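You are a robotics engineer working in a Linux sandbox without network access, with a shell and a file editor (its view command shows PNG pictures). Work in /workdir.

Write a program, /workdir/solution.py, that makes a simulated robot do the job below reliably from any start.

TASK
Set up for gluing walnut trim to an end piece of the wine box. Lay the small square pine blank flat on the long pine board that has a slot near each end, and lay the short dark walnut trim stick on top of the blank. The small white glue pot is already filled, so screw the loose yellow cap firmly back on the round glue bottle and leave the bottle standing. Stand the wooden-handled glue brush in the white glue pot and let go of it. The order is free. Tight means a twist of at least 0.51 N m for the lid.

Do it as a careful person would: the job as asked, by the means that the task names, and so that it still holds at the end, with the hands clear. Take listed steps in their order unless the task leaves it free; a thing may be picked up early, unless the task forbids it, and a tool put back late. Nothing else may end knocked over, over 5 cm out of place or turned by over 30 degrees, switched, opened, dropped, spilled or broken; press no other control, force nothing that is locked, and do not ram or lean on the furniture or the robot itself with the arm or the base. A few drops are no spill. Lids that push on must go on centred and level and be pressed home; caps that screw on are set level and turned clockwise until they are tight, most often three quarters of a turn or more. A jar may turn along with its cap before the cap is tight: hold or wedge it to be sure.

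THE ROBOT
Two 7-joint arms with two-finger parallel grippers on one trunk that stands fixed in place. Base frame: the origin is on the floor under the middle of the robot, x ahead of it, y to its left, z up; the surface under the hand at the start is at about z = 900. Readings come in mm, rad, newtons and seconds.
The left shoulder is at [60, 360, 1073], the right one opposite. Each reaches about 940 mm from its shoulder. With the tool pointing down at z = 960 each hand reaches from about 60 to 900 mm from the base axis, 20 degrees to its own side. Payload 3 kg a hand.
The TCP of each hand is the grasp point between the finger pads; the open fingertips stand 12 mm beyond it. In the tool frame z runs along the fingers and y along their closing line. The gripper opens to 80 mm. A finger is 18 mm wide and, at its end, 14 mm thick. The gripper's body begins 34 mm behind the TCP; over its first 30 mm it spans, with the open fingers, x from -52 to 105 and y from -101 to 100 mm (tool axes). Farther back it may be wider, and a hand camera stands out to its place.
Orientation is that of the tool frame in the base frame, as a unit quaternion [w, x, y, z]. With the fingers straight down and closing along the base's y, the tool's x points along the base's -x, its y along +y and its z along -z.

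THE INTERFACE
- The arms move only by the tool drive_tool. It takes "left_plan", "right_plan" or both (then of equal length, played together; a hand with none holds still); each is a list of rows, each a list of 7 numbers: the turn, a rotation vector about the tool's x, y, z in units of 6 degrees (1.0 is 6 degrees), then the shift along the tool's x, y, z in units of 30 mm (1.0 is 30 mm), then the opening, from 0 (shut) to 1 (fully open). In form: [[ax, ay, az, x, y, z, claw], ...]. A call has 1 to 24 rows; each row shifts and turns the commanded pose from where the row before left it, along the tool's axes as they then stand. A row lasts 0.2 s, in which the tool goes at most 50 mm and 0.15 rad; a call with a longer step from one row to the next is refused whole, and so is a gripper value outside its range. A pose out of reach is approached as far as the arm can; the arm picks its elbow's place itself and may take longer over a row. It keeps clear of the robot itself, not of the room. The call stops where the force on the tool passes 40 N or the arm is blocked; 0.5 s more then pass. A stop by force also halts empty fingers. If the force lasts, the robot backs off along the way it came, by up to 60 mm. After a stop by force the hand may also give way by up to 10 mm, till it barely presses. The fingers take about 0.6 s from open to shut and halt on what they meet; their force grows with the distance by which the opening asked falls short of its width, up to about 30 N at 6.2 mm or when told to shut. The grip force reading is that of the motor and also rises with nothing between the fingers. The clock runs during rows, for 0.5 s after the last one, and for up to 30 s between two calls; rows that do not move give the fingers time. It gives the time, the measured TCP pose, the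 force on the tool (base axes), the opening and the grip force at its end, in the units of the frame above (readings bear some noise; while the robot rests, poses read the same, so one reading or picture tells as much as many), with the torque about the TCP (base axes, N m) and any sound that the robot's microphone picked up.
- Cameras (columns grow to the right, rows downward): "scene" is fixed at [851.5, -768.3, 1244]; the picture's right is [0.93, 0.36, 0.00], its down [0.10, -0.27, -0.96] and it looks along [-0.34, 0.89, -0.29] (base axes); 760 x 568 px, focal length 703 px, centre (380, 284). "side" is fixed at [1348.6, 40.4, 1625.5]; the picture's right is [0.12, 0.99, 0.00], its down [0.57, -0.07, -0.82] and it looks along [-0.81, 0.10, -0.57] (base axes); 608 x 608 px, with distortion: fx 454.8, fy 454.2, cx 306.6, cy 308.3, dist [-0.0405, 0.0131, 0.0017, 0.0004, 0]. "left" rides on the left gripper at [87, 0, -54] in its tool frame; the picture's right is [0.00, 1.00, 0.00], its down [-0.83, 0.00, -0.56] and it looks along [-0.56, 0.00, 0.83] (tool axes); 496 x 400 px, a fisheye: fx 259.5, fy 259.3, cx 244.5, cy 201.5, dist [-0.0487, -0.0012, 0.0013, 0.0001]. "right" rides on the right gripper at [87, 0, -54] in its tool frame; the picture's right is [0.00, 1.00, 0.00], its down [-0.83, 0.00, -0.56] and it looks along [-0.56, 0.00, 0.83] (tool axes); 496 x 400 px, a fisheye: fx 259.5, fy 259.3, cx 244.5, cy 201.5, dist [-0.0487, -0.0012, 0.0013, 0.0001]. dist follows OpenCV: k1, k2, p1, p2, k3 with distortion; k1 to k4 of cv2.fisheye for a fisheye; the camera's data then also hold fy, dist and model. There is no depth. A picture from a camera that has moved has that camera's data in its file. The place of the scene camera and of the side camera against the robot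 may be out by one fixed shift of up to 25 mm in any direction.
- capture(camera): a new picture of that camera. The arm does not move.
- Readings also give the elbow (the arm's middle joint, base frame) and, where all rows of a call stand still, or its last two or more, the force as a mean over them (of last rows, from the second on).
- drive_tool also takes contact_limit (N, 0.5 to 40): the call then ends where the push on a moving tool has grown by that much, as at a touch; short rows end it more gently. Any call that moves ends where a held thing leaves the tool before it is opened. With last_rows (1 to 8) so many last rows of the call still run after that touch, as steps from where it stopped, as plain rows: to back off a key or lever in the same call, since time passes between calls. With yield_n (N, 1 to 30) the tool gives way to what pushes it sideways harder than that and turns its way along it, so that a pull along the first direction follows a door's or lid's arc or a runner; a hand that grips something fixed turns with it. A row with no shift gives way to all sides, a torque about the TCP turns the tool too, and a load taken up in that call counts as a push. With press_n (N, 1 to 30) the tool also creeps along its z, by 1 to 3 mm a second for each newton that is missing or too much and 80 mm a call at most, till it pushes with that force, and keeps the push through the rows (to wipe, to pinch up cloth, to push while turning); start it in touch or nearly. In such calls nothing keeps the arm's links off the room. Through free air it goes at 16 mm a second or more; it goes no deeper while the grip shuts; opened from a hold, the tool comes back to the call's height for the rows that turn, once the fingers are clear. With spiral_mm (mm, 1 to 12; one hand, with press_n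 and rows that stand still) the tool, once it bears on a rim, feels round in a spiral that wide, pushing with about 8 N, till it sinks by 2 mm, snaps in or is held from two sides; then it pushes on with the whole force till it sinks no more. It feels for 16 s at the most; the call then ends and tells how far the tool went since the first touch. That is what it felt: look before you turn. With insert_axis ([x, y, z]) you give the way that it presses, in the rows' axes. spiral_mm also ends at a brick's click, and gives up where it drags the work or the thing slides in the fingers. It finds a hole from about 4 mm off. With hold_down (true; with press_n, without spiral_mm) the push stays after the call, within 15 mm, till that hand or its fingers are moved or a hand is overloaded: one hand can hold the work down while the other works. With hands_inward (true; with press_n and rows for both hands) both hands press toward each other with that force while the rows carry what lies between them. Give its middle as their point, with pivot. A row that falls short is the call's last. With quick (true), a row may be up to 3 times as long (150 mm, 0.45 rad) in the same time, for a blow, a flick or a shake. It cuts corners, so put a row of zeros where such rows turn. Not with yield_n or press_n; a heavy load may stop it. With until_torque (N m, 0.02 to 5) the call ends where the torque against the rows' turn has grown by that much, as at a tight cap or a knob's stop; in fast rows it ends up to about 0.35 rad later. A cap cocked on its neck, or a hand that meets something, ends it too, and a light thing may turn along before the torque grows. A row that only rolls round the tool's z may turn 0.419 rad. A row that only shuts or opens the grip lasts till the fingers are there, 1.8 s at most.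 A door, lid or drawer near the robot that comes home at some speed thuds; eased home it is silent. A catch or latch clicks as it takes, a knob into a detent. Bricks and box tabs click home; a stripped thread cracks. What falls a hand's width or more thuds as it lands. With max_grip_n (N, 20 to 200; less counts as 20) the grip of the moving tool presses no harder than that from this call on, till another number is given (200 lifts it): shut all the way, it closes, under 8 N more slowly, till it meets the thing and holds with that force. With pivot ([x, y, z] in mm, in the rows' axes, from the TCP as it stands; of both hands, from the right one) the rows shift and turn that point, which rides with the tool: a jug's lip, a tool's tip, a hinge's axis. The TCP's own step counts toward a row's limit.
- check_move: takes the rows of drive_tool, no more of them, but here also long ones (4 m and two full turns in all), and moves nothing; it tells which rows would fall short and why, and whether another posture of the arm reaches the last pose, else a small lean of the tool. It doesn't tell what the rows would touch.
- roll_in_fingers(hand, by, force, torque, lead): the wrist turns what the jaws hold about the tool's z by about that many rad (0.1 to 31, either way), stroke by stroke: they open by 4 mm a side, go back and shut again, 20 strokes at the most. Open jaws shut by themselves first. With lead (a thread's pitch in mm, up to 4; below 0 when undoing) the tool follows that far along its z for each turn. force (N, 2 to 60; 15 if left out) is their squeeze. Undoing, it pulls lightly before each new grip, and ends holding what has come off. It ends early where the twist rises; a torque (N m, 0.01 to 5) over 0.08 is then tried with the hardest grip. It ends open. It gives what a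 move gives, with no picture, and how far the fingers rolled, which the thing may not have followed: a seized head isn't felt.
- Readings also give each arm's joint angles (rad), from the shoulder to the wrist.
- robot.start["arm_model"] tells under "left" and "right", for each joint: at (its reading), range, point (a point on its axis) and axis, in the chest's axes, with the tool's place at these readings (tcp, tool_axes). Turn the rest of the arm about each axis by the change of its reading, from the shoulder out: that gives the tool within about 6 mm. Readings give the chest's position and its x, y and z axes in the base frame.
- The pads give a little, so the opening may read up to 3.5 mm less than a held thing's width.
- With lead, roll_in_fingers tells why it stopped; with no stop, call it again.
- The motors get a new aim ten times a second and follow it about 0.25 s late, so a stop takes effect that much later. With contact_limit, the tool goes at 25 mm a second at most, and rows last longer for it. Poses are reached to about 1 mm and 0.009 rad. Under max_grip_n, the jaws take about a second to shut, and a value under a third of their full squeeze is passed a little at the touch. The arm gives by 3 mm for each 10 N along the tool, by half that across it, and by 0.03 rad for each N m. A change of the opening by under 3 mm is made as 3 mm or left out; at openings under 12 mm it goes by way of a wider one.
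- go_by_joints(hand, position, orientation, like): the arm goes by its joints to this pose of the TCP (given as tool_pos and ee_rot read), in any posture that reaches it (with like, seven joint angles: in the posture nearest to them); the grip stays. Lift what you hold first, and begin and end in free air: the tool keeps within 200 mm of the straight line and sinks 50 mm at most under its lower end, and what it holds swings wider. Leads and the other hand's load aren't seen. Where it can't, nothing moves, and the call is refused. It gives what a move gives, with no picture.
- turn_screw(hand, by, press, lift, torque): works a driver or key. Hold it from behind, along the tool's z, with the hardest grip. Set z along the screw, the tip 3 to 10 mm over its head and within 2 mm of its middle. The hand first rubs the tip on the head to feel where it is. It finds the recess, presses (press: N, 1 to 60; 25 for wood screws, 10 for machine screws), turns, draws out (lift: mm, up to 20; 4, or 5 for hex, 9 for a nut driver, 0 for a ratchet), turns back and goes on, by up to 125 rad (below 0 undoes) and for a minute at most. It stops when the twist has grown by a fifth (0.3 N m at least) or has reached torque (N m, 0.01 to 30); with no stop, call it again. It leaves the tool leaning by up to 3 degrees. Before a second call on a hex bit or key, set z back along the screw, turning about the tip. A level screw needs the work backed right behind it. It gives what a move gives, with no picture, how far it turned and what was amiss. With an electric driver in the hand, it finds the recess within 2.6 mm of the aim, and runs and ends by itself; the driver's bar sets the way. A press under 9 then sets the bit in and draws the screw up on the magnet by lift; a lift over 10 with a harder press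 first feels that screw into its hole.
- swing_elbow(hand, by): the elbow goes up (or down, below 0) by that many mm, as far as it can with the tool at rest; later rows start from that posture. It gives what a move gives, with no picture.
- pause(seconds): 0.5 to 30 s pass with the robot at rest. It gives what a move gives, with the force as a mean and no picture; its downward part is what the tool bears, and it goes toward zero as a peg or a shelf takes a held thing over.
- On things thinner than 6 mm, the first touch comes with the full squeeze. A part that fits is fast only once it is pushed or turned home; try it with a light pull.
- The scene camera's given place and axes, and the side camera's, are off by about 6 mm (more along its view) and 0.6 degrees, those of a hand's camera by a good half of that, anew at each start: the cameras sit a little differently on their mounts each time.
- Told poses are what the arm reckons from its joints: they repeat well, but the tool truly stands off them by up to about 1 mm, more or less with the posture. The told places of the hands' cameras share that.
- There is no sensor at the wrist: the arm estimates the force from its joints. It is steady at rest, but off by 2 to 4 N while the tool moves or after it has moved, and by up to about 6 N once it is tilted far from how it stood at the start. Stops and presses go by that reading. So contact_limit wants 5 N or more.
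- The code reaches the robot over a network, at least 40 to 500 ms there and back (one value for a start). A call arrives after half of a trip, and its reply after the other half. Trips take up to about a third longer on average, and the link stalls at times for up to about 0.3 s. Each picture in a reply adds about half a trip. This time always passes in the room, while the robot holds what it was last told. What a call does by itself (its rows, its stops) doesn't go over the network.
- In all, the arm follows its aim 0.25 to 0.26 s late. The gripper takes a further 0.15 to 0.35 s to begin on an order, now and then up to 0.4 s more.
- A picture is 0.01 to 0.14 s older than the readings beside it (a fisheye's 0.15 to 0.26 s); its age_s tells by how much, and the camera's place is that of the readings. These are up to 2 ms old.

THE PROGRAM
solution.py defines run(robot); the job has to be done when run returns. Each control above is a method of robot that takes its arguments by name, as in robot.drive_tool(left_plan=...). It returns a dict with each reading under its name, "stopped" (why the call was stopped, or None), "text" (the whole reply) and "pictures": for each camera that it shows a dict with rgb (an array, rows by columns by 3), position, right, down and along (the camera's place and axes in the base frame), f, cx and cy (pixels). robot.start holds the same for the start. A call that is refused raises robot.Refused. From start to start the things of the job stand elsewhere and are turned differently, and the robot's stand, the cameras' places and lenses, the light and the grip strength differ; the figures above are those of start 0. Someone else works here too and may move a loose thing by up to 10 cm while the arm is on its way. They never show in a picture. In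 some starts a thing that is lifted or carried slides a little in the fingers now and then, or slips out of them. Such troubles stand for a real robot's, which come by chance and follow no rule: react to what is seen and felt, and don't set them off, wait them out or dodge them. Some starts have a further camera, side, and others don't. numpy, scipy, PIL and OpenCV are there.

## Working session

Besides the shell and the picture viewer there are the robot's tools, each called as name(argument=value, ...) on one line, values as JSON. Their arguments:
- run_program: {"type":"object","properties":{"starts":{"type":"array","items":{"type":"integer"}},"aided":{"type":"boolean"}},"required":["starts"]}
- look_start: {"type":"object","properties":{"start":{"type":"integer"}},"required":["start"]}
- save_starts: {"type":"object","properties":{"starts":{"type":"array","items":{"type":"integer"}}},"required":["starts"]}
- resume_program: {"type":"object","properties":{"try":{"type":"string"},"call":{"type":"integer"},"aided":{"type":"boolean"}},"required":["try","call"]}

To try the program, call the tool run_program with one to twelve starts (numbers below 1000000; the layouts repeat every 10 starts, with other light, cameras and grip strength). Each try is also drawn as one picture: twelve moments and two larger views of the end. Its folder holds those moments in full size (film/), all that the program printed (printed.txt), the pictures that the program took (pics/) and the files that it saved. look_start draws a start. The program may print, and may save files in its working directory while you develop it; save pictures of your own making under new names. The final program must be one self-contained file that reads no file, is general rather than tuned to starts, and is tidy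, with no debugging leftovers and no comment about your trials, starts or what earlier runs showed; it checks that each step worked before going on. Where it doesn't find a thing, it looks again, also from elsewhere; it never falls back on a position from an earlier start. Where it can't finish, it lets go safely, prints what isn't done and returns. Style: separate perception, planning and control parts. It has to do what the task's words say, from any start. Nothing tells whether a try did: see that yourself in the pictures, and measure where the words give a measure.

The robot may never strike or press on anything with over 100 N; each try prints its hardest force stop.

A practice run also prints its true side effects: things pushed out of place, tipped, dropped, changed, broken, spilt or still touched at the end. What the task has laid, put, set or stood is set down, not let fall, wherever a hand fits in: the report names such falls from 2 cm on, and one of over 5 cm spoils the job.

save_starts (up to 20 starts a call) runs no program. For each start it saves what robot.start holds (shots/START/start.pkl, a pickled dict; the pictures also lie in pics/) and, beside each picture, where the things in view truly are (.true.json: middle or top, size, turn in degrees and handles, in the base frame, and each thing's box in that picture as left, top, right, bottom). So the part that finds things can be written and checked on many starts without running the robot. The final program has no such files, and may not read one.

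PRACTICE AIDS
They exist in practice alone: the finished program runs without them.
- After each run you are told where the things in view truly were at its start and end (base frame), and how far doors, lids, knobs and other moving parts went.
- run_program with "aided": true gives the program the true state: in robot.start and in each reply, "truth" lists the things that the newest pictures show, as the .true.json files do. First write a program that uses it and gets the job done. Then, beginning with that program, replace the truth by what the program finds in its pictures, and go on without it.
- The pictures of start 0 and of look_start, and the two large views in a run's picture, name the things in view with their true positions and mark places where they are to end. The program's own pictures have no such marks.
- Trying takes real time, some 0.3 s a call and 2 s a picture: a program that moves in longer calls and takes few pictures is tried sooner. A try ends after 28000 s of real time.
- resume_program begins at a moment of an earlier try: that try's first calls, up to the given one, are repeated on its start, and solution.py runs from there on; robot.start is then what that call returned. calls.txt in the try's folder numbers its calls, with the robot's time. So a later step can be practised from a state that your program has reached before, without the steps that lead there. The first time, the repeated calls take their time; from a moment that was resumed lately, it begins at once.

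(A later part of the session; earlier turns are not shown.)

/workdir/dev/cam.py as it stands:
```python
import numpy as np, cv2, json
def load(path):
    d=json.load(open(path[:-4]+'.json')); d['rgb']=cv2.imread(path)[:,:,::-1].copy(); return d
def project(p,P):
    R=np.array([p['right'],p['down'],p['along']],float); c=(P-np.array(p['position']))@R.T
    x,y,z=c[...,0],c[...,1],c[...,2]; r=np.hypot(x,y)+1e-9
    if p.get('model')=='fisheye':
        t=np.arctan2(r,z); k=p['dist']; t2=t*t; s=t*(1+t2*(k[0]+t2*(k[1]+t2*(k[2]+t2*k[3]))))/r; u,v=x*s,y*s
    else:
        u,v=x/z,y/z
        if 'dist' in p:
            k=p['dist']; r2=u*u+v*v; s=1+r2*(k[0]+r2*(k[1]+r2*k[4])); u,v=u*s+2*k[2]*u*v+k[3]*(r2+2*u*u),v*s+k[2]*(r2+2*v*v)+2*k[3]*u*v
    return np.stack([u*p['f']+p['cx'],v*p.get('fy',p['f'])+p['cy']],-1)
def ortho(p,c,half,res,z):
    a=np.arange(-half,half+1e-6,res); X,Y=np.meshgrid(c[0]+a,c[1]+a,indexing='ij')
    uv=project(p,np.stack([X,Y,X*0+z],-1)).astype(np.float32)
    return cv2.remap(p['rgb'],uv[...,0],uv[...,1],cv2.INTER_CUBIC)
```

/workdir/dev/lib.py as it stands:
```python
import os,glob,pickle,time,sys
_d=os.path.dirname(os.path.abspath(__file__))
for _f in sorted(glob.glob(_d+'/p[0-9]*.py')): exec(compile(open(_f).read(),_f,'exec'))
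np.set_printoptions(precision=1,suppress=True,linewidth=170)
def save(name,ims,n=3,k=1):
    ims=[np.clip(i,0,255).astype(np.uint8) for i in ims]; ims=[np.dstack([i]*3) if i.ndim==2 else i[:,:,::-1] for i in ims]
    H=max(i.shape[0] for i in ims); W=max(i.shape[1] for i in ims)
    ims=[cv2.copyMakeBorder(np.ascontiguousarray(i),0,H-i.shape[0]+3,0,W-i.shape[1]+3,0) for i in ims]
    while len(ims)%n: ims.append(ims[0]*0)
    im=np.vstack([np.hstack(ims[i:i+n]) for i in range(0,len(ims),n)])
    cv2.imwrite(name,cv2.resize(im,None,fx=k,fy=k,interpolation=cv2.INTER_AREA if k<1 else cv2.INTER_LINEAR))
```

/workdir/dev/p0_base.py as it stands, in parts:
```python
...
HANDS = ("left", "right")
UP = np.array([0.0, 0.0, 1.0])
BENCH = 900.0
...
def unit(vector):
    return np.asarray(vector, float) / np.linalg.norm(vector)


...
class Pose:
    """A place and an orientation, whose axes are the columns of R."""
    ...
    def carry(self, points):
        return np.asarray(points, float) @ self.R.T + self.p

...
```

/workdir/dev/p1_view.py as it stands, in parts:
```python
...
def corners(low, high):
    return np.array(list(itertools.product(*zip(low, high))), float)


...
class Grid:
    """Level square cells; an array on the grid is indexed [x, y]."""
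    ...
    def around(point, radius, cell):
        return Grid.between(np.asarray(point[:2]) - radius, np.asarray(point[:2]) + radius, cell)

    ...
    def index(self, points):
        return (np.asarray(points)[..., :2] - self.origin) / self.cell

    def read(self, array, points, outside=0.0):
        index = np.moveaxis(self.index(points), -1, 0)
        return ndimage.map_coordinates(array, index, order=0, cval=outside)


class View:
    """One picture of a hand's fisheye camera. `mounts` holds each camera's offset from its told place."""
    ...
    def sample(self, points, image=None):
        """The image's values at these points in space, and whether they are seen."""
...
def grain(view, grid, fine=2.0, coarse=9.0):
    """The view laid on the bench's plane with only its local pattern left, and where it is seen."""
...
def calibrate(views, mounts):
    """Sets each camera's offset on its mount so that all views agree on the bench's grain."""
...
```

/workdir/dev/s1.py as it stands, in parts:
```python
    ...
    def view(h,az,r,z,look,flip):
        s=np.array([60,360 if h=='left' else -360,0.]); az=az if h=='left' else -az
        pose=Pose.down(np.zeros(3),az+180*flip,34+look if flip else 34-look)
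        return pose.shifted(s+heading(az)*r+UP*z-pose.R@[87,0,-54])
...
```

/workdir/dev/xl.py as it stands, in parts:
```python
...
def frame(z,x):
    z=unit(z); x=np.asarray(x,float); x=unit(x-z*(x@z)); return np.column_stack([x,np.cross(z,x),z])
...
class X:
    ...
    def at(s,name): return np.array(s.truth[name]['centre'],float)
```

View /tmp/a.png

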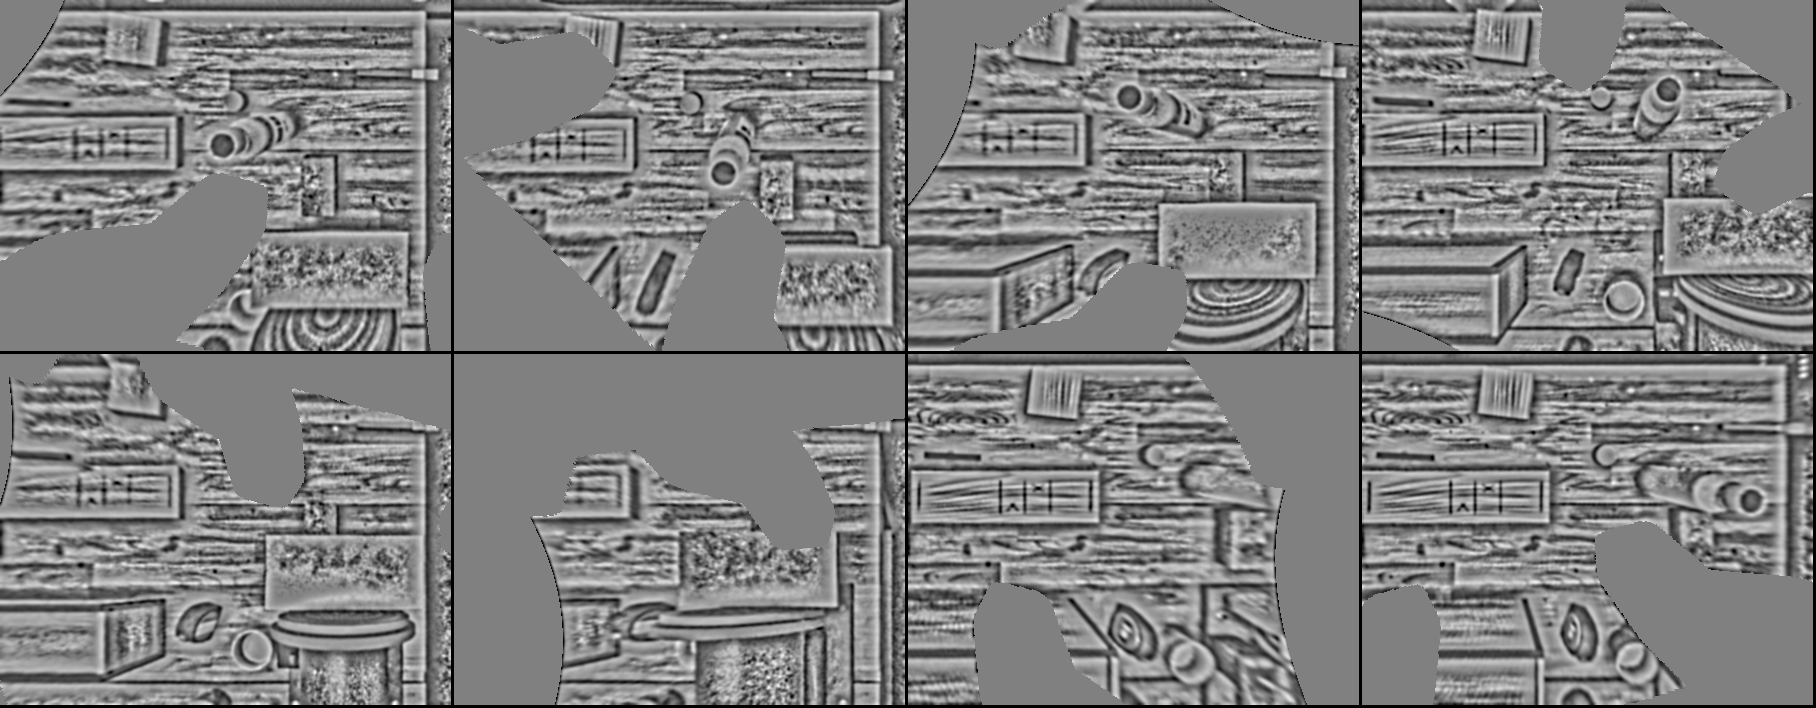

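```bash
cd /workdir/dev; cat > p4_body.py <<'E'
# ---------------------------------------------------------------- planning: the robot's body

def box_skin(low, high, spacing):
    """Points all over the faces of a box."""
    ticks = [np.linspace(a, b, int(np.ceil((b - a) / spacing)) + 1) for a, b in zip(low, high)]
    points = np.array(list(itertools.product(*ticks)))
    return points[((points == low) | (points == high)).any(1)]


def with_radius(points, radius):
    return np.column_stack([points, np.full(len(points), float(radius))])


PALM = with_radius(np.vstack([
    box_skin([-20, -100, -50], [20, 100, -34], 22), box_skin([-30, -100, -100], [30, 100, -62], 30),
    box_skin([-52, -20, -82], [-32, 20, -46], 22), box_skin([80, -13, -76], [106, 13, -44], 16),
    box_skin([-22, -88, -150], [22, -44, -120], 30), np.linspace([30, 0, -90], [80, 0, -62], 4)]), 2)
FINGER = np.vstack([box_skin([-9, 0, -8], [9, 14, 12], 10), corners([-10, 8, -30], [10, 26, -20])])


def hand_balls(opening):
    """The gripper as balls (x, y, z, radius) in the tool frame."""
    finger = FINGER + [0, opening / 2, 0]
    return np.vstack([PALM, with_radius(finger, 0), with_radius(finger * [1, -1, 1], 0)])


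class Arm:
    """Kinematics of one arm, for many postures at once, and its links as balls."""

    def __init__(self, model, chest):
        self.at = np.array(model["at"])
        self.low, self.high = np.array(model["range"]).T
        self.points = chest.carry(model["point"])
        self.axes = np.array([chest.R @ unit(axis) for axis in model["axis"]])
        self.tool = chest @ Pose(np.array(model["tcp"]), Rotation.from_matrix(np.array(model["tool_axes"]).T).as_matrix())
        self.skews = np.array([np.cross(np.eye(3), axis) for axis in self.axes])
        self.shoulder = self.points[0]
        self.links, self.balls = self.link_balls()

    def link_balls(self):
        shoulder, _, upper, elbow, wrist, _, flange = self.points
        _, pitch, _, bend, twist, flex, _ = self.axes
        fore = twist * np.sign(twist @ (wrist - elbow))
        back = -self.tool.R[:, 2]
        rods = [(0, shoulder - 330 * UP, shoulder - 120 * UP, 78),
                (1, shoulder - 65 * pitch, shoulder + 65 * pitch, 68),
                (2, shoulder, upper, 66),
                (3, elbow - 55 * bend, elbow + 55 * bend, 62),
                (4, elbow, wrist - 230 * fore, 62),
                (5, wrist - 220 * fore + 40 * flex, wrist - 130 * fore + 85 * flex, 45),
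                (5, wrist - 130 * fore + 85 * flex, wrist + 65 * flex, 48),
                (6, wrist - 10 * flex, wrist + 20 * flex, 54),
                (6, flange + 35 * back, flange + 145 * back, 50)]
        links, balls = [], []
        for link, start, end, radius in rods:
            count = int(np.ceil(np.linalg.norm(end - start) / 45)) + 1
            links += [link] * count
            balls.append(with_radius(np.linspace(start, end, count), radius))
        return np.array(links), np.vstack(balls)

    def frames(self, postures):
        """How each link has turned and shifted since the model's posture."""
        turns = np.tile(np.eye(3), (len(postures), 8, 1, 1))
        shifts = np.zeros((len(postures), 8, 3))
        for i, (skew, point) in enumerate(zip(self.skews, self.points)):
            angle = (postures[:, i] - self.at[i])[:, None, None]
            turns[:, i + 1] = turns[:, i] @ (np.eye(3) + np.sin(angle) * skew + (1 - np.cos(angle)) * (skew @ skew))
            shifts[:, i + 1] = shifts[:, i] + (turns[:, i] - turns[:, i + 1]) @ point
        return turns, shifts

    def tools(self, turns, shifts):
        return turns[:, 7] @ self.tool.p + shifts[:, 7], turns[:, 7] @ self.tool.R

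    def pose(self, posture):
        p, R = self.tools(*self.frames(posture[None]))
        return Pose(p[0], R[0])

    def link_centres(self, turns, shifts):
        return np.einsum("nkij,kj->nki", turns[:, self.links], self.balls[:, :3]) + shifts[:, self.links]

    def slack(self, postures):
        """How far the joints are from their stops."""
        return np.minimum(postures - self.low, self.high - postures).min(-1)

    def solve(self, places, axes, postures, rounds, centring=0.3):
        """Damped least squares towards the given tool poses; gives the postures and the error left."""
        middle, half = (self.low + self.high) / 2, (self.high - self.low) / 2
        for left in range(rounds, -1, -1):
            turns, shifts = self.frames(postures)
            p, R = self.tools(turns, shifts)
            twist = Rotation.from_matrix(axes @ R.transpose(0, 2, 1)).as_rotvec()
            error = np.hstack([(places - p) / 300, twist])
            if not left:
                return postures, 300 * np.linalg.norm(error, axis=1)
            spins = np.einsum("nkij,kj->nki", turns[:, :7], self.axes)
            levers = p[:, None] - np.einsum("nkij,kj->nki", turns[:, :7], self.points) - shifts[:, :7]
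            jacobian = np.concatenate([np.cross(spins, levers) / 300, spins], 2)
            drift = -centring * (left > 3) * ((postures - middle) / half) ** 3
            wanted = error - np.einsum("nkj,nk->nj", jacobian, drift)
            normal = jacobian.transpose(0, 2, 1) @ jacobian + 0.002 * np.eye(6)
            step = (jacobian @ np.linalg.solve(normal, wanted[..., None]))[..., 0] + drift
            step *= np.minimum(1, 0.4 / (np.abs(step).max(1, keepdims=True) + 1e-9))
            postures = np.clip(postures + step, self.low + 0.04, self.high - 0.04)


STAND = with_radius(np.linspace([-50, 0, 760], [-50, 0, 1560], 21), 36)
E
cat > /tmp/t.py <<'E'
import sys; sys.path.insert(0,'/workdir/dev')
from lib import *
import cam
ims=[]
for S,c in ((3,'scene'),(6,'scene'),(0,'side'),(2,'scene'),(8,'scene'),(9,'scene')):
    st=pickle.load(open(f'/workdir/shots/{S}/start.pkl','rb')); p=st['pictures'][c]; im=p['rgb'].copy()
    chest=Pose(np.array(st['chest position']),np.array(st['chest axes']).T)
    def draw(B,col):
        for b in B:
            d=(b[:3]-p['position'])@p['along']
            if d<100: continue
            u=cam.project(p,b[:3]); cv2.circle(im,tuple(int(v) for v in u),max(1,int(b[3]*p['f']/d)),col,1)
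    for h in HANDS:
        A=Arm(st['arm_model'][h],chest); draw(A.balls,(255,0,0)); hb=hand_balls(80); hb[:,:3]=A.tool.carry(hb[:,:3]); draw(hb,(0,255,0))
    draw(STAND,(0,255,255))
    ims.append(im)
save('/tmp/a.png',ims,3,0.85)
E
python3 /tmp/t.py
```

```text
(no output)
```

View /tmp/a.png

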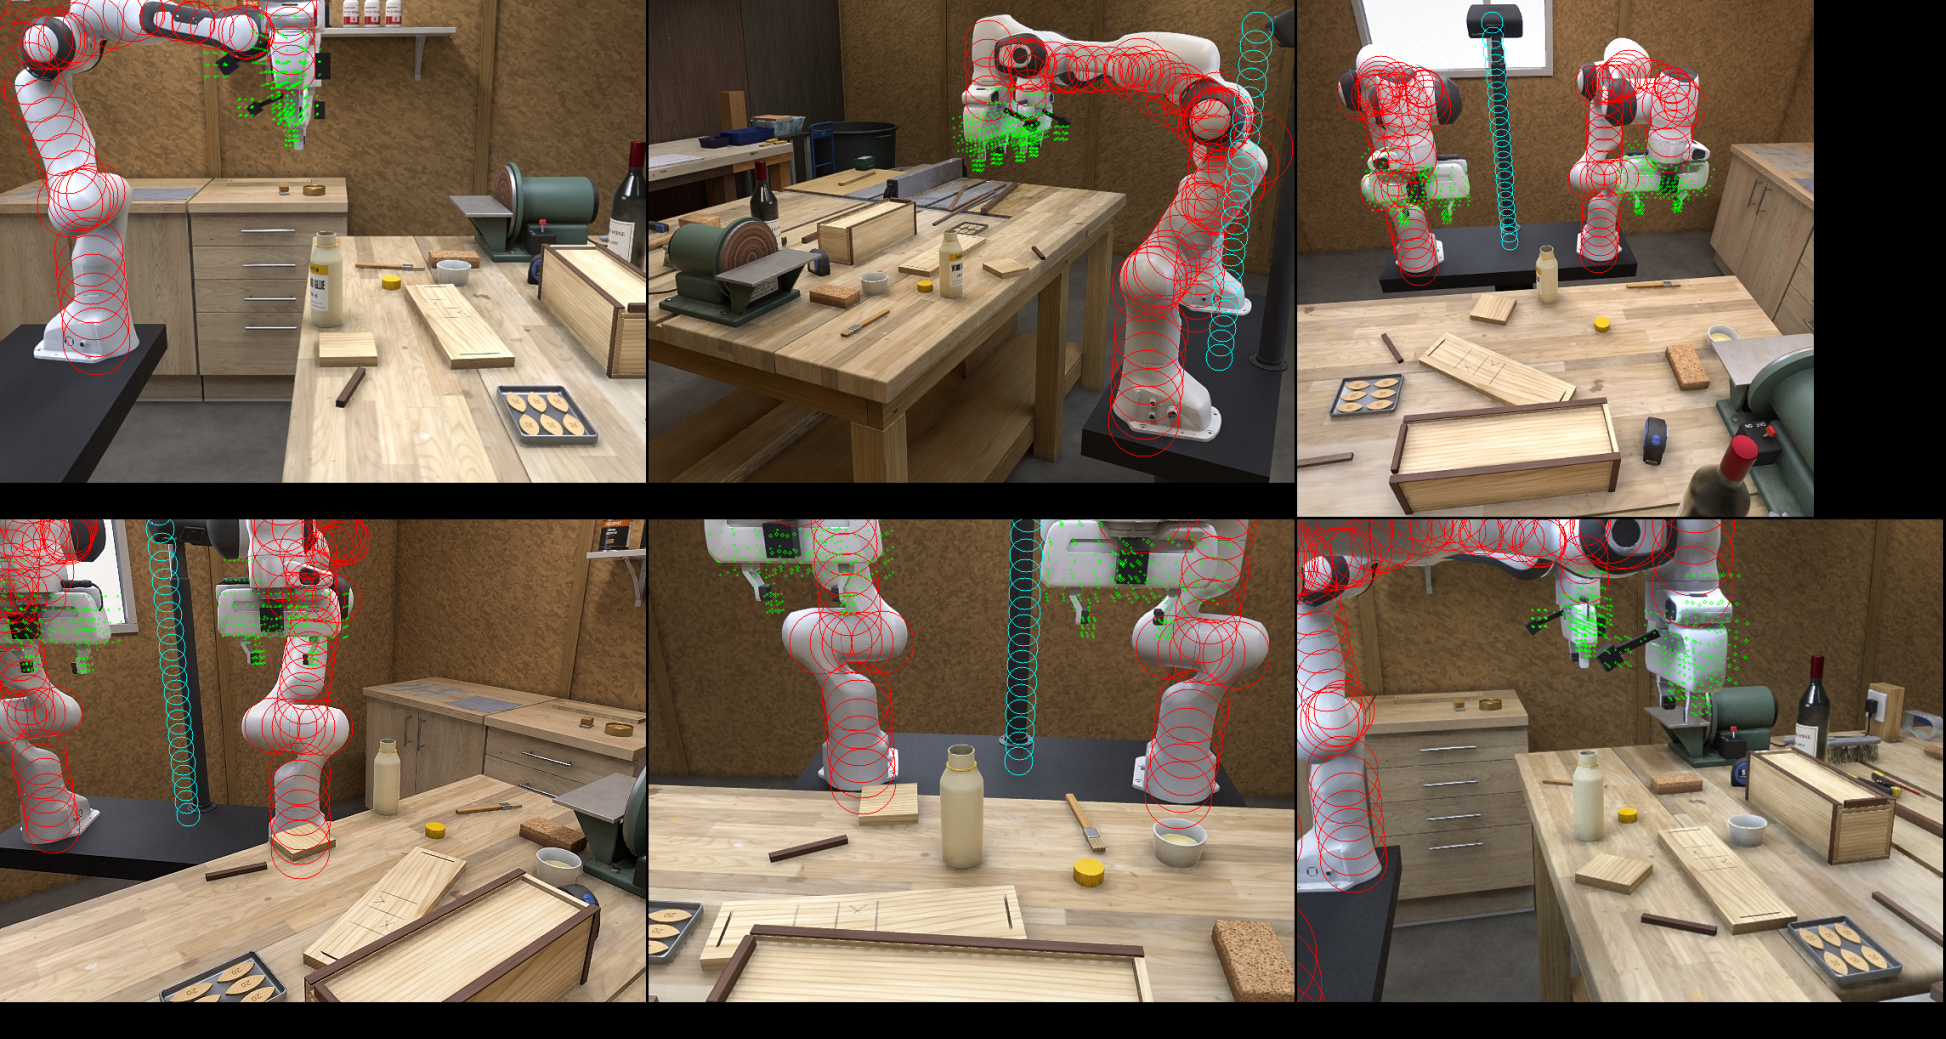

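```bash
cd /workdir/dev; python3 - <<'E'
s=open('p4_body.py').read()
s=s.replace("(4, elbow, wrist - 230 * fore, 62),","(4, wrist - 370 * fore, wrist - 240 * fore, 62),")
s=s.replace("np.linspace([-50, 0, 760], [-50, 0, 1560], 21), 36","np.linspace([-190, 0, 760], [-190, 0, 1600], 21), 45")
open('p4_body.py','w').write(s)
E
cat > /tmp/t.py <<'E'
import sys; sys.path.insert(0,'/workdir/dev')
from lib import *
import cam
ims=[]
for S,c in ((0,'side'),(6,'scene'),(8,'side'),(6,'side'),(5,'side'),(3,'side')):
    st=pickle.load(open(f'/workdir/shots/{S}/start.pkl','rb')); p=st['pictures'][c]; im=cv2.resize(p['rgb'],None,fx=2,fy=2)
    chest=Pose(np.array(st['chest position']),np.array(st['chest axes']).T)
    def draw(B,col):
        for b in B:
            d=(b[:3]-p['position'])@p['along']
            if d<100: continue
            u=cam.project(p,b[:3])*2; cv2.circle(im,tuple(int(v) for v in u),max(1,int(2*b[3]*p['f']/d)),col,1)
    for h in HANDS:
        A=Arm(st['arm_model'][h],chest); draw(A.balls[A.links>3],(255,0,0)); hb=hand_balls(80); hb[:,:3]=A.tool.carry(hb[:,:3]); draw(hb,(0,255,0))
    draw(STAND,(0,255,255))
    ims.append(im[:600,-1216:])
save('/tmp/a.png',ims,2,0.8); print(len(hand_balls(80)),len(A.balls))
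E
python3 /tmp/t.py
```

```text
266 41
```

View /tmp/a.png

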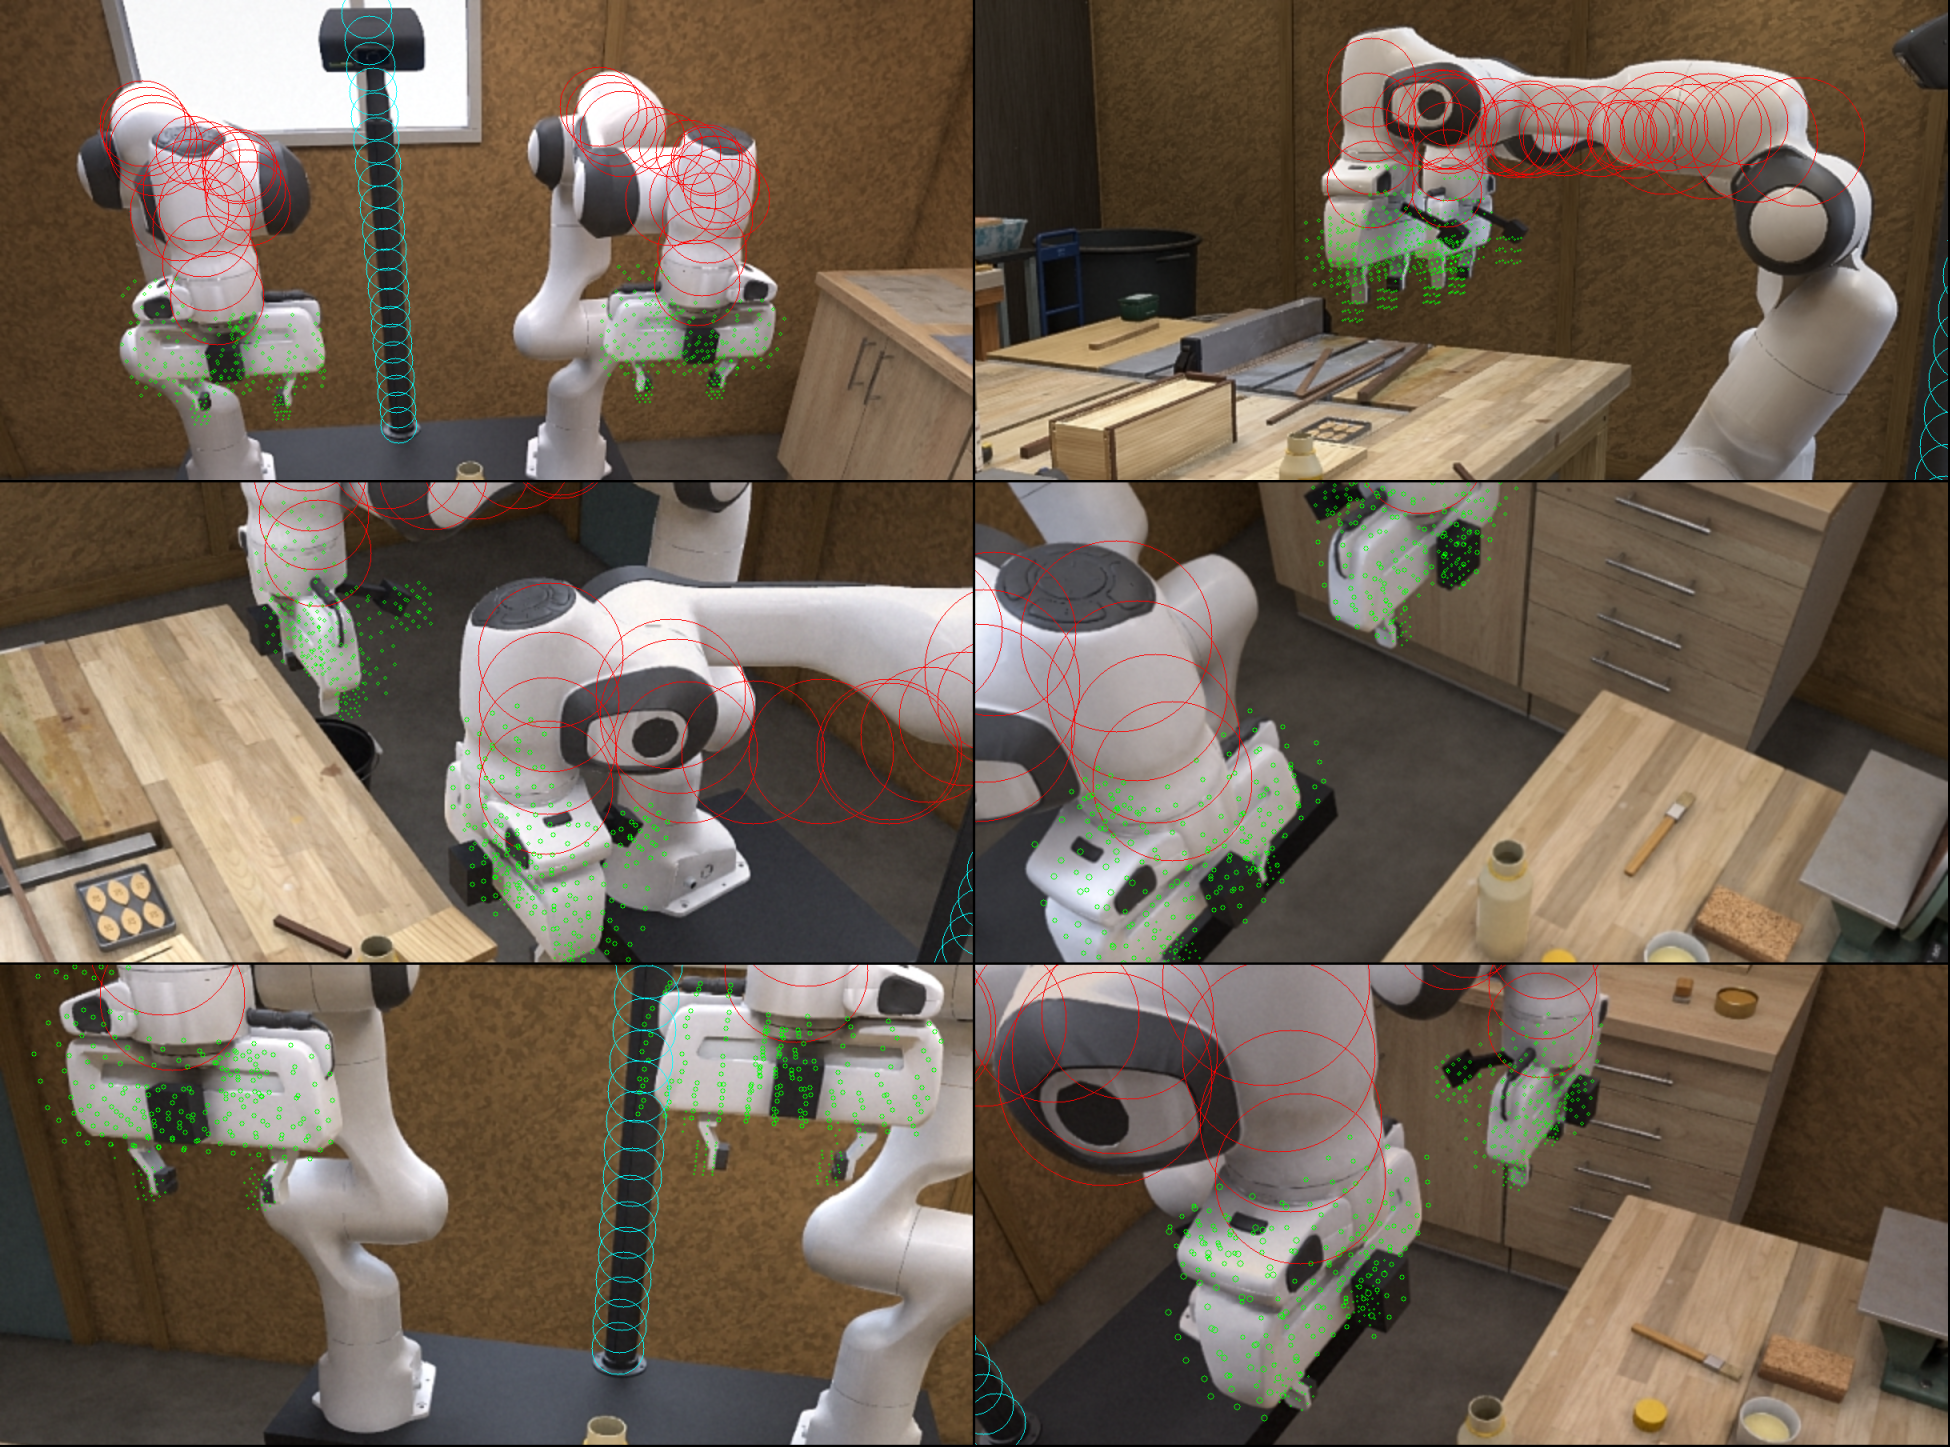

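```bash
cd /workdir/dev; python3 - <<'E'
s=open('p4_body.py').read()
s=s.replace("box_skin([-22, -88, -150], [22, -44, -120], 30)","box_skin([-22, -88, -150], [22, 88, -120], 45)")
s=s.replace("        back = -self.tool.R[:, 2]\n","        flex = flex * -np.sign(shoulder[1])\n        back = -self.tool.R[:, 2]\n")
s=s.replace("wrist + 65 * flex, 48)","wrist + 75 * flex, 50)").replace("flange + 145 * back, 50","flange + 150 * back, 52")
open('p4_body.py','w').write(s)
E
cat > p2_bench.py <<'E'
# ---------------------------------------------------------------- perception: the bench and its clutter

SURVEY_HEIGHT = 1340.0
TALLEST = 1225.0


def plane_warp(grid, eye, z, to_grid, to_eye):
    """The map between the cells in which two eyes, looking at the bench's plane, see a point at height z."""
    near = (eye[2] - z) / (eye[2] - BENCH)
    far = (to_eye[2] - BENCH) / (to_eye[2] - z)
    start = to_eye[:2] + (eye[:2] + (grid.origin - eye[:2]) * near - to_eye[:2]) * far
    scale, (row, column) = near * far * grid.cell / to_grid.cell, to_grid.index(start)
    return np.array([[scale, 0, column], [0, scale, row]])


def warped(image, warp, grid, border=0.0, flags=cv2.INTER_LINEAR):
    return cv2.warpAffine(image, warp, grid.shape[::-1], flags=flags | cv2.WARP_INVERSE_MAP, borderValue=border)


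def surface_heights(views):
    """Plane-sweep stereo: for each view, the height of the surface that each ray meets (NaN if unsure)."""
    eyes = [view.pose.p for view in views]
    grids = [Grid.around(eye, 440, 3.0) for eye in eyes]
    patterns = [grain(view, grid, 2.2, 10.0)[0] for view, grid in zip(views, grids)]
    levels = SURVEY_HEIGHT - 1 / (1 / (SURVEY_HEIGHT - BENCH) + 2.6e-5 * np.arange(-3, 80))
    results = []
    for eye, grid, pattern in zip(eyes, grids, patterns):
        gaps = np.linalg.norm(np.array(eyes) - eye, axis=1)
        partners = [n for n in np.argsort(gaps) if 60 < gaps[n] < 430][:7]
        best, height = np.zeros(grid.shape, np.float32), np.full(grid.shape, np.nan, np.float32)
        for z in levels:
            top = [np.zeros(grid.shape, np.float32) for _ in range(3)]
            for n in partners:
                partner = warped(patterns[n], plane_warp(grid, eye, z, grids[n], eyes[n]), grid)
                score = np.minimum(cv2.blur(pattern * partner, (11, 11)), 1.0)
                for rank in range(3):
                    top[rank], score = np.maximum(top[rank], score), np.minimum(top[rank], score)
            score = sum(top) / 3 + 0.08 * (abs(z - BENCH) < 1)
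            height[score > best] = z
            best = np.maximum(best, score)
        height[(best < 0.42) | (height < BENCH - 7)] = np.nan
        results.append((eye, grid, height, best))
    return results
E
cat > /tmp/t.py <<'E'
import sys; sys.path.insert(0,'/workdir/dev')
from lib import *
S=1
st,data,truth=pickle.load(open(f'/workdir/runs/009_start{S}/survey.pkl','rb'))
M={h:Pose(np.zeros(3),np.eye(3)) for h in HANDS}
V=[View(h,p,r[h+'_width'],M) for h,p,r in data[:22]]
calibrate(V,M)
t=time.time(); R=surface_heights(V); print(time.time()-t)
ims=[]
def col(h):
    c=cv2.applyColorMap(np.uint8(np.clip(np.sqrt(np.maximum(np.nan_to_num(h)-890,0)/230)*255,0,255)),cv2.COLORMAP_TURBO); c[np.isnan(h)]=0; return c[...,::-1]
for i in (4,6,8,9,17,18):
    eye,g,h,b=R[i]; rgb,seen=V[i].sample(g.points(900)); ims+=[rgb*seen[...,None],col(h)]
save('/tmp/a.png',ims,4,1.5)
E
python3 /tmp/t.py
```

```text
5.644854545593262
```

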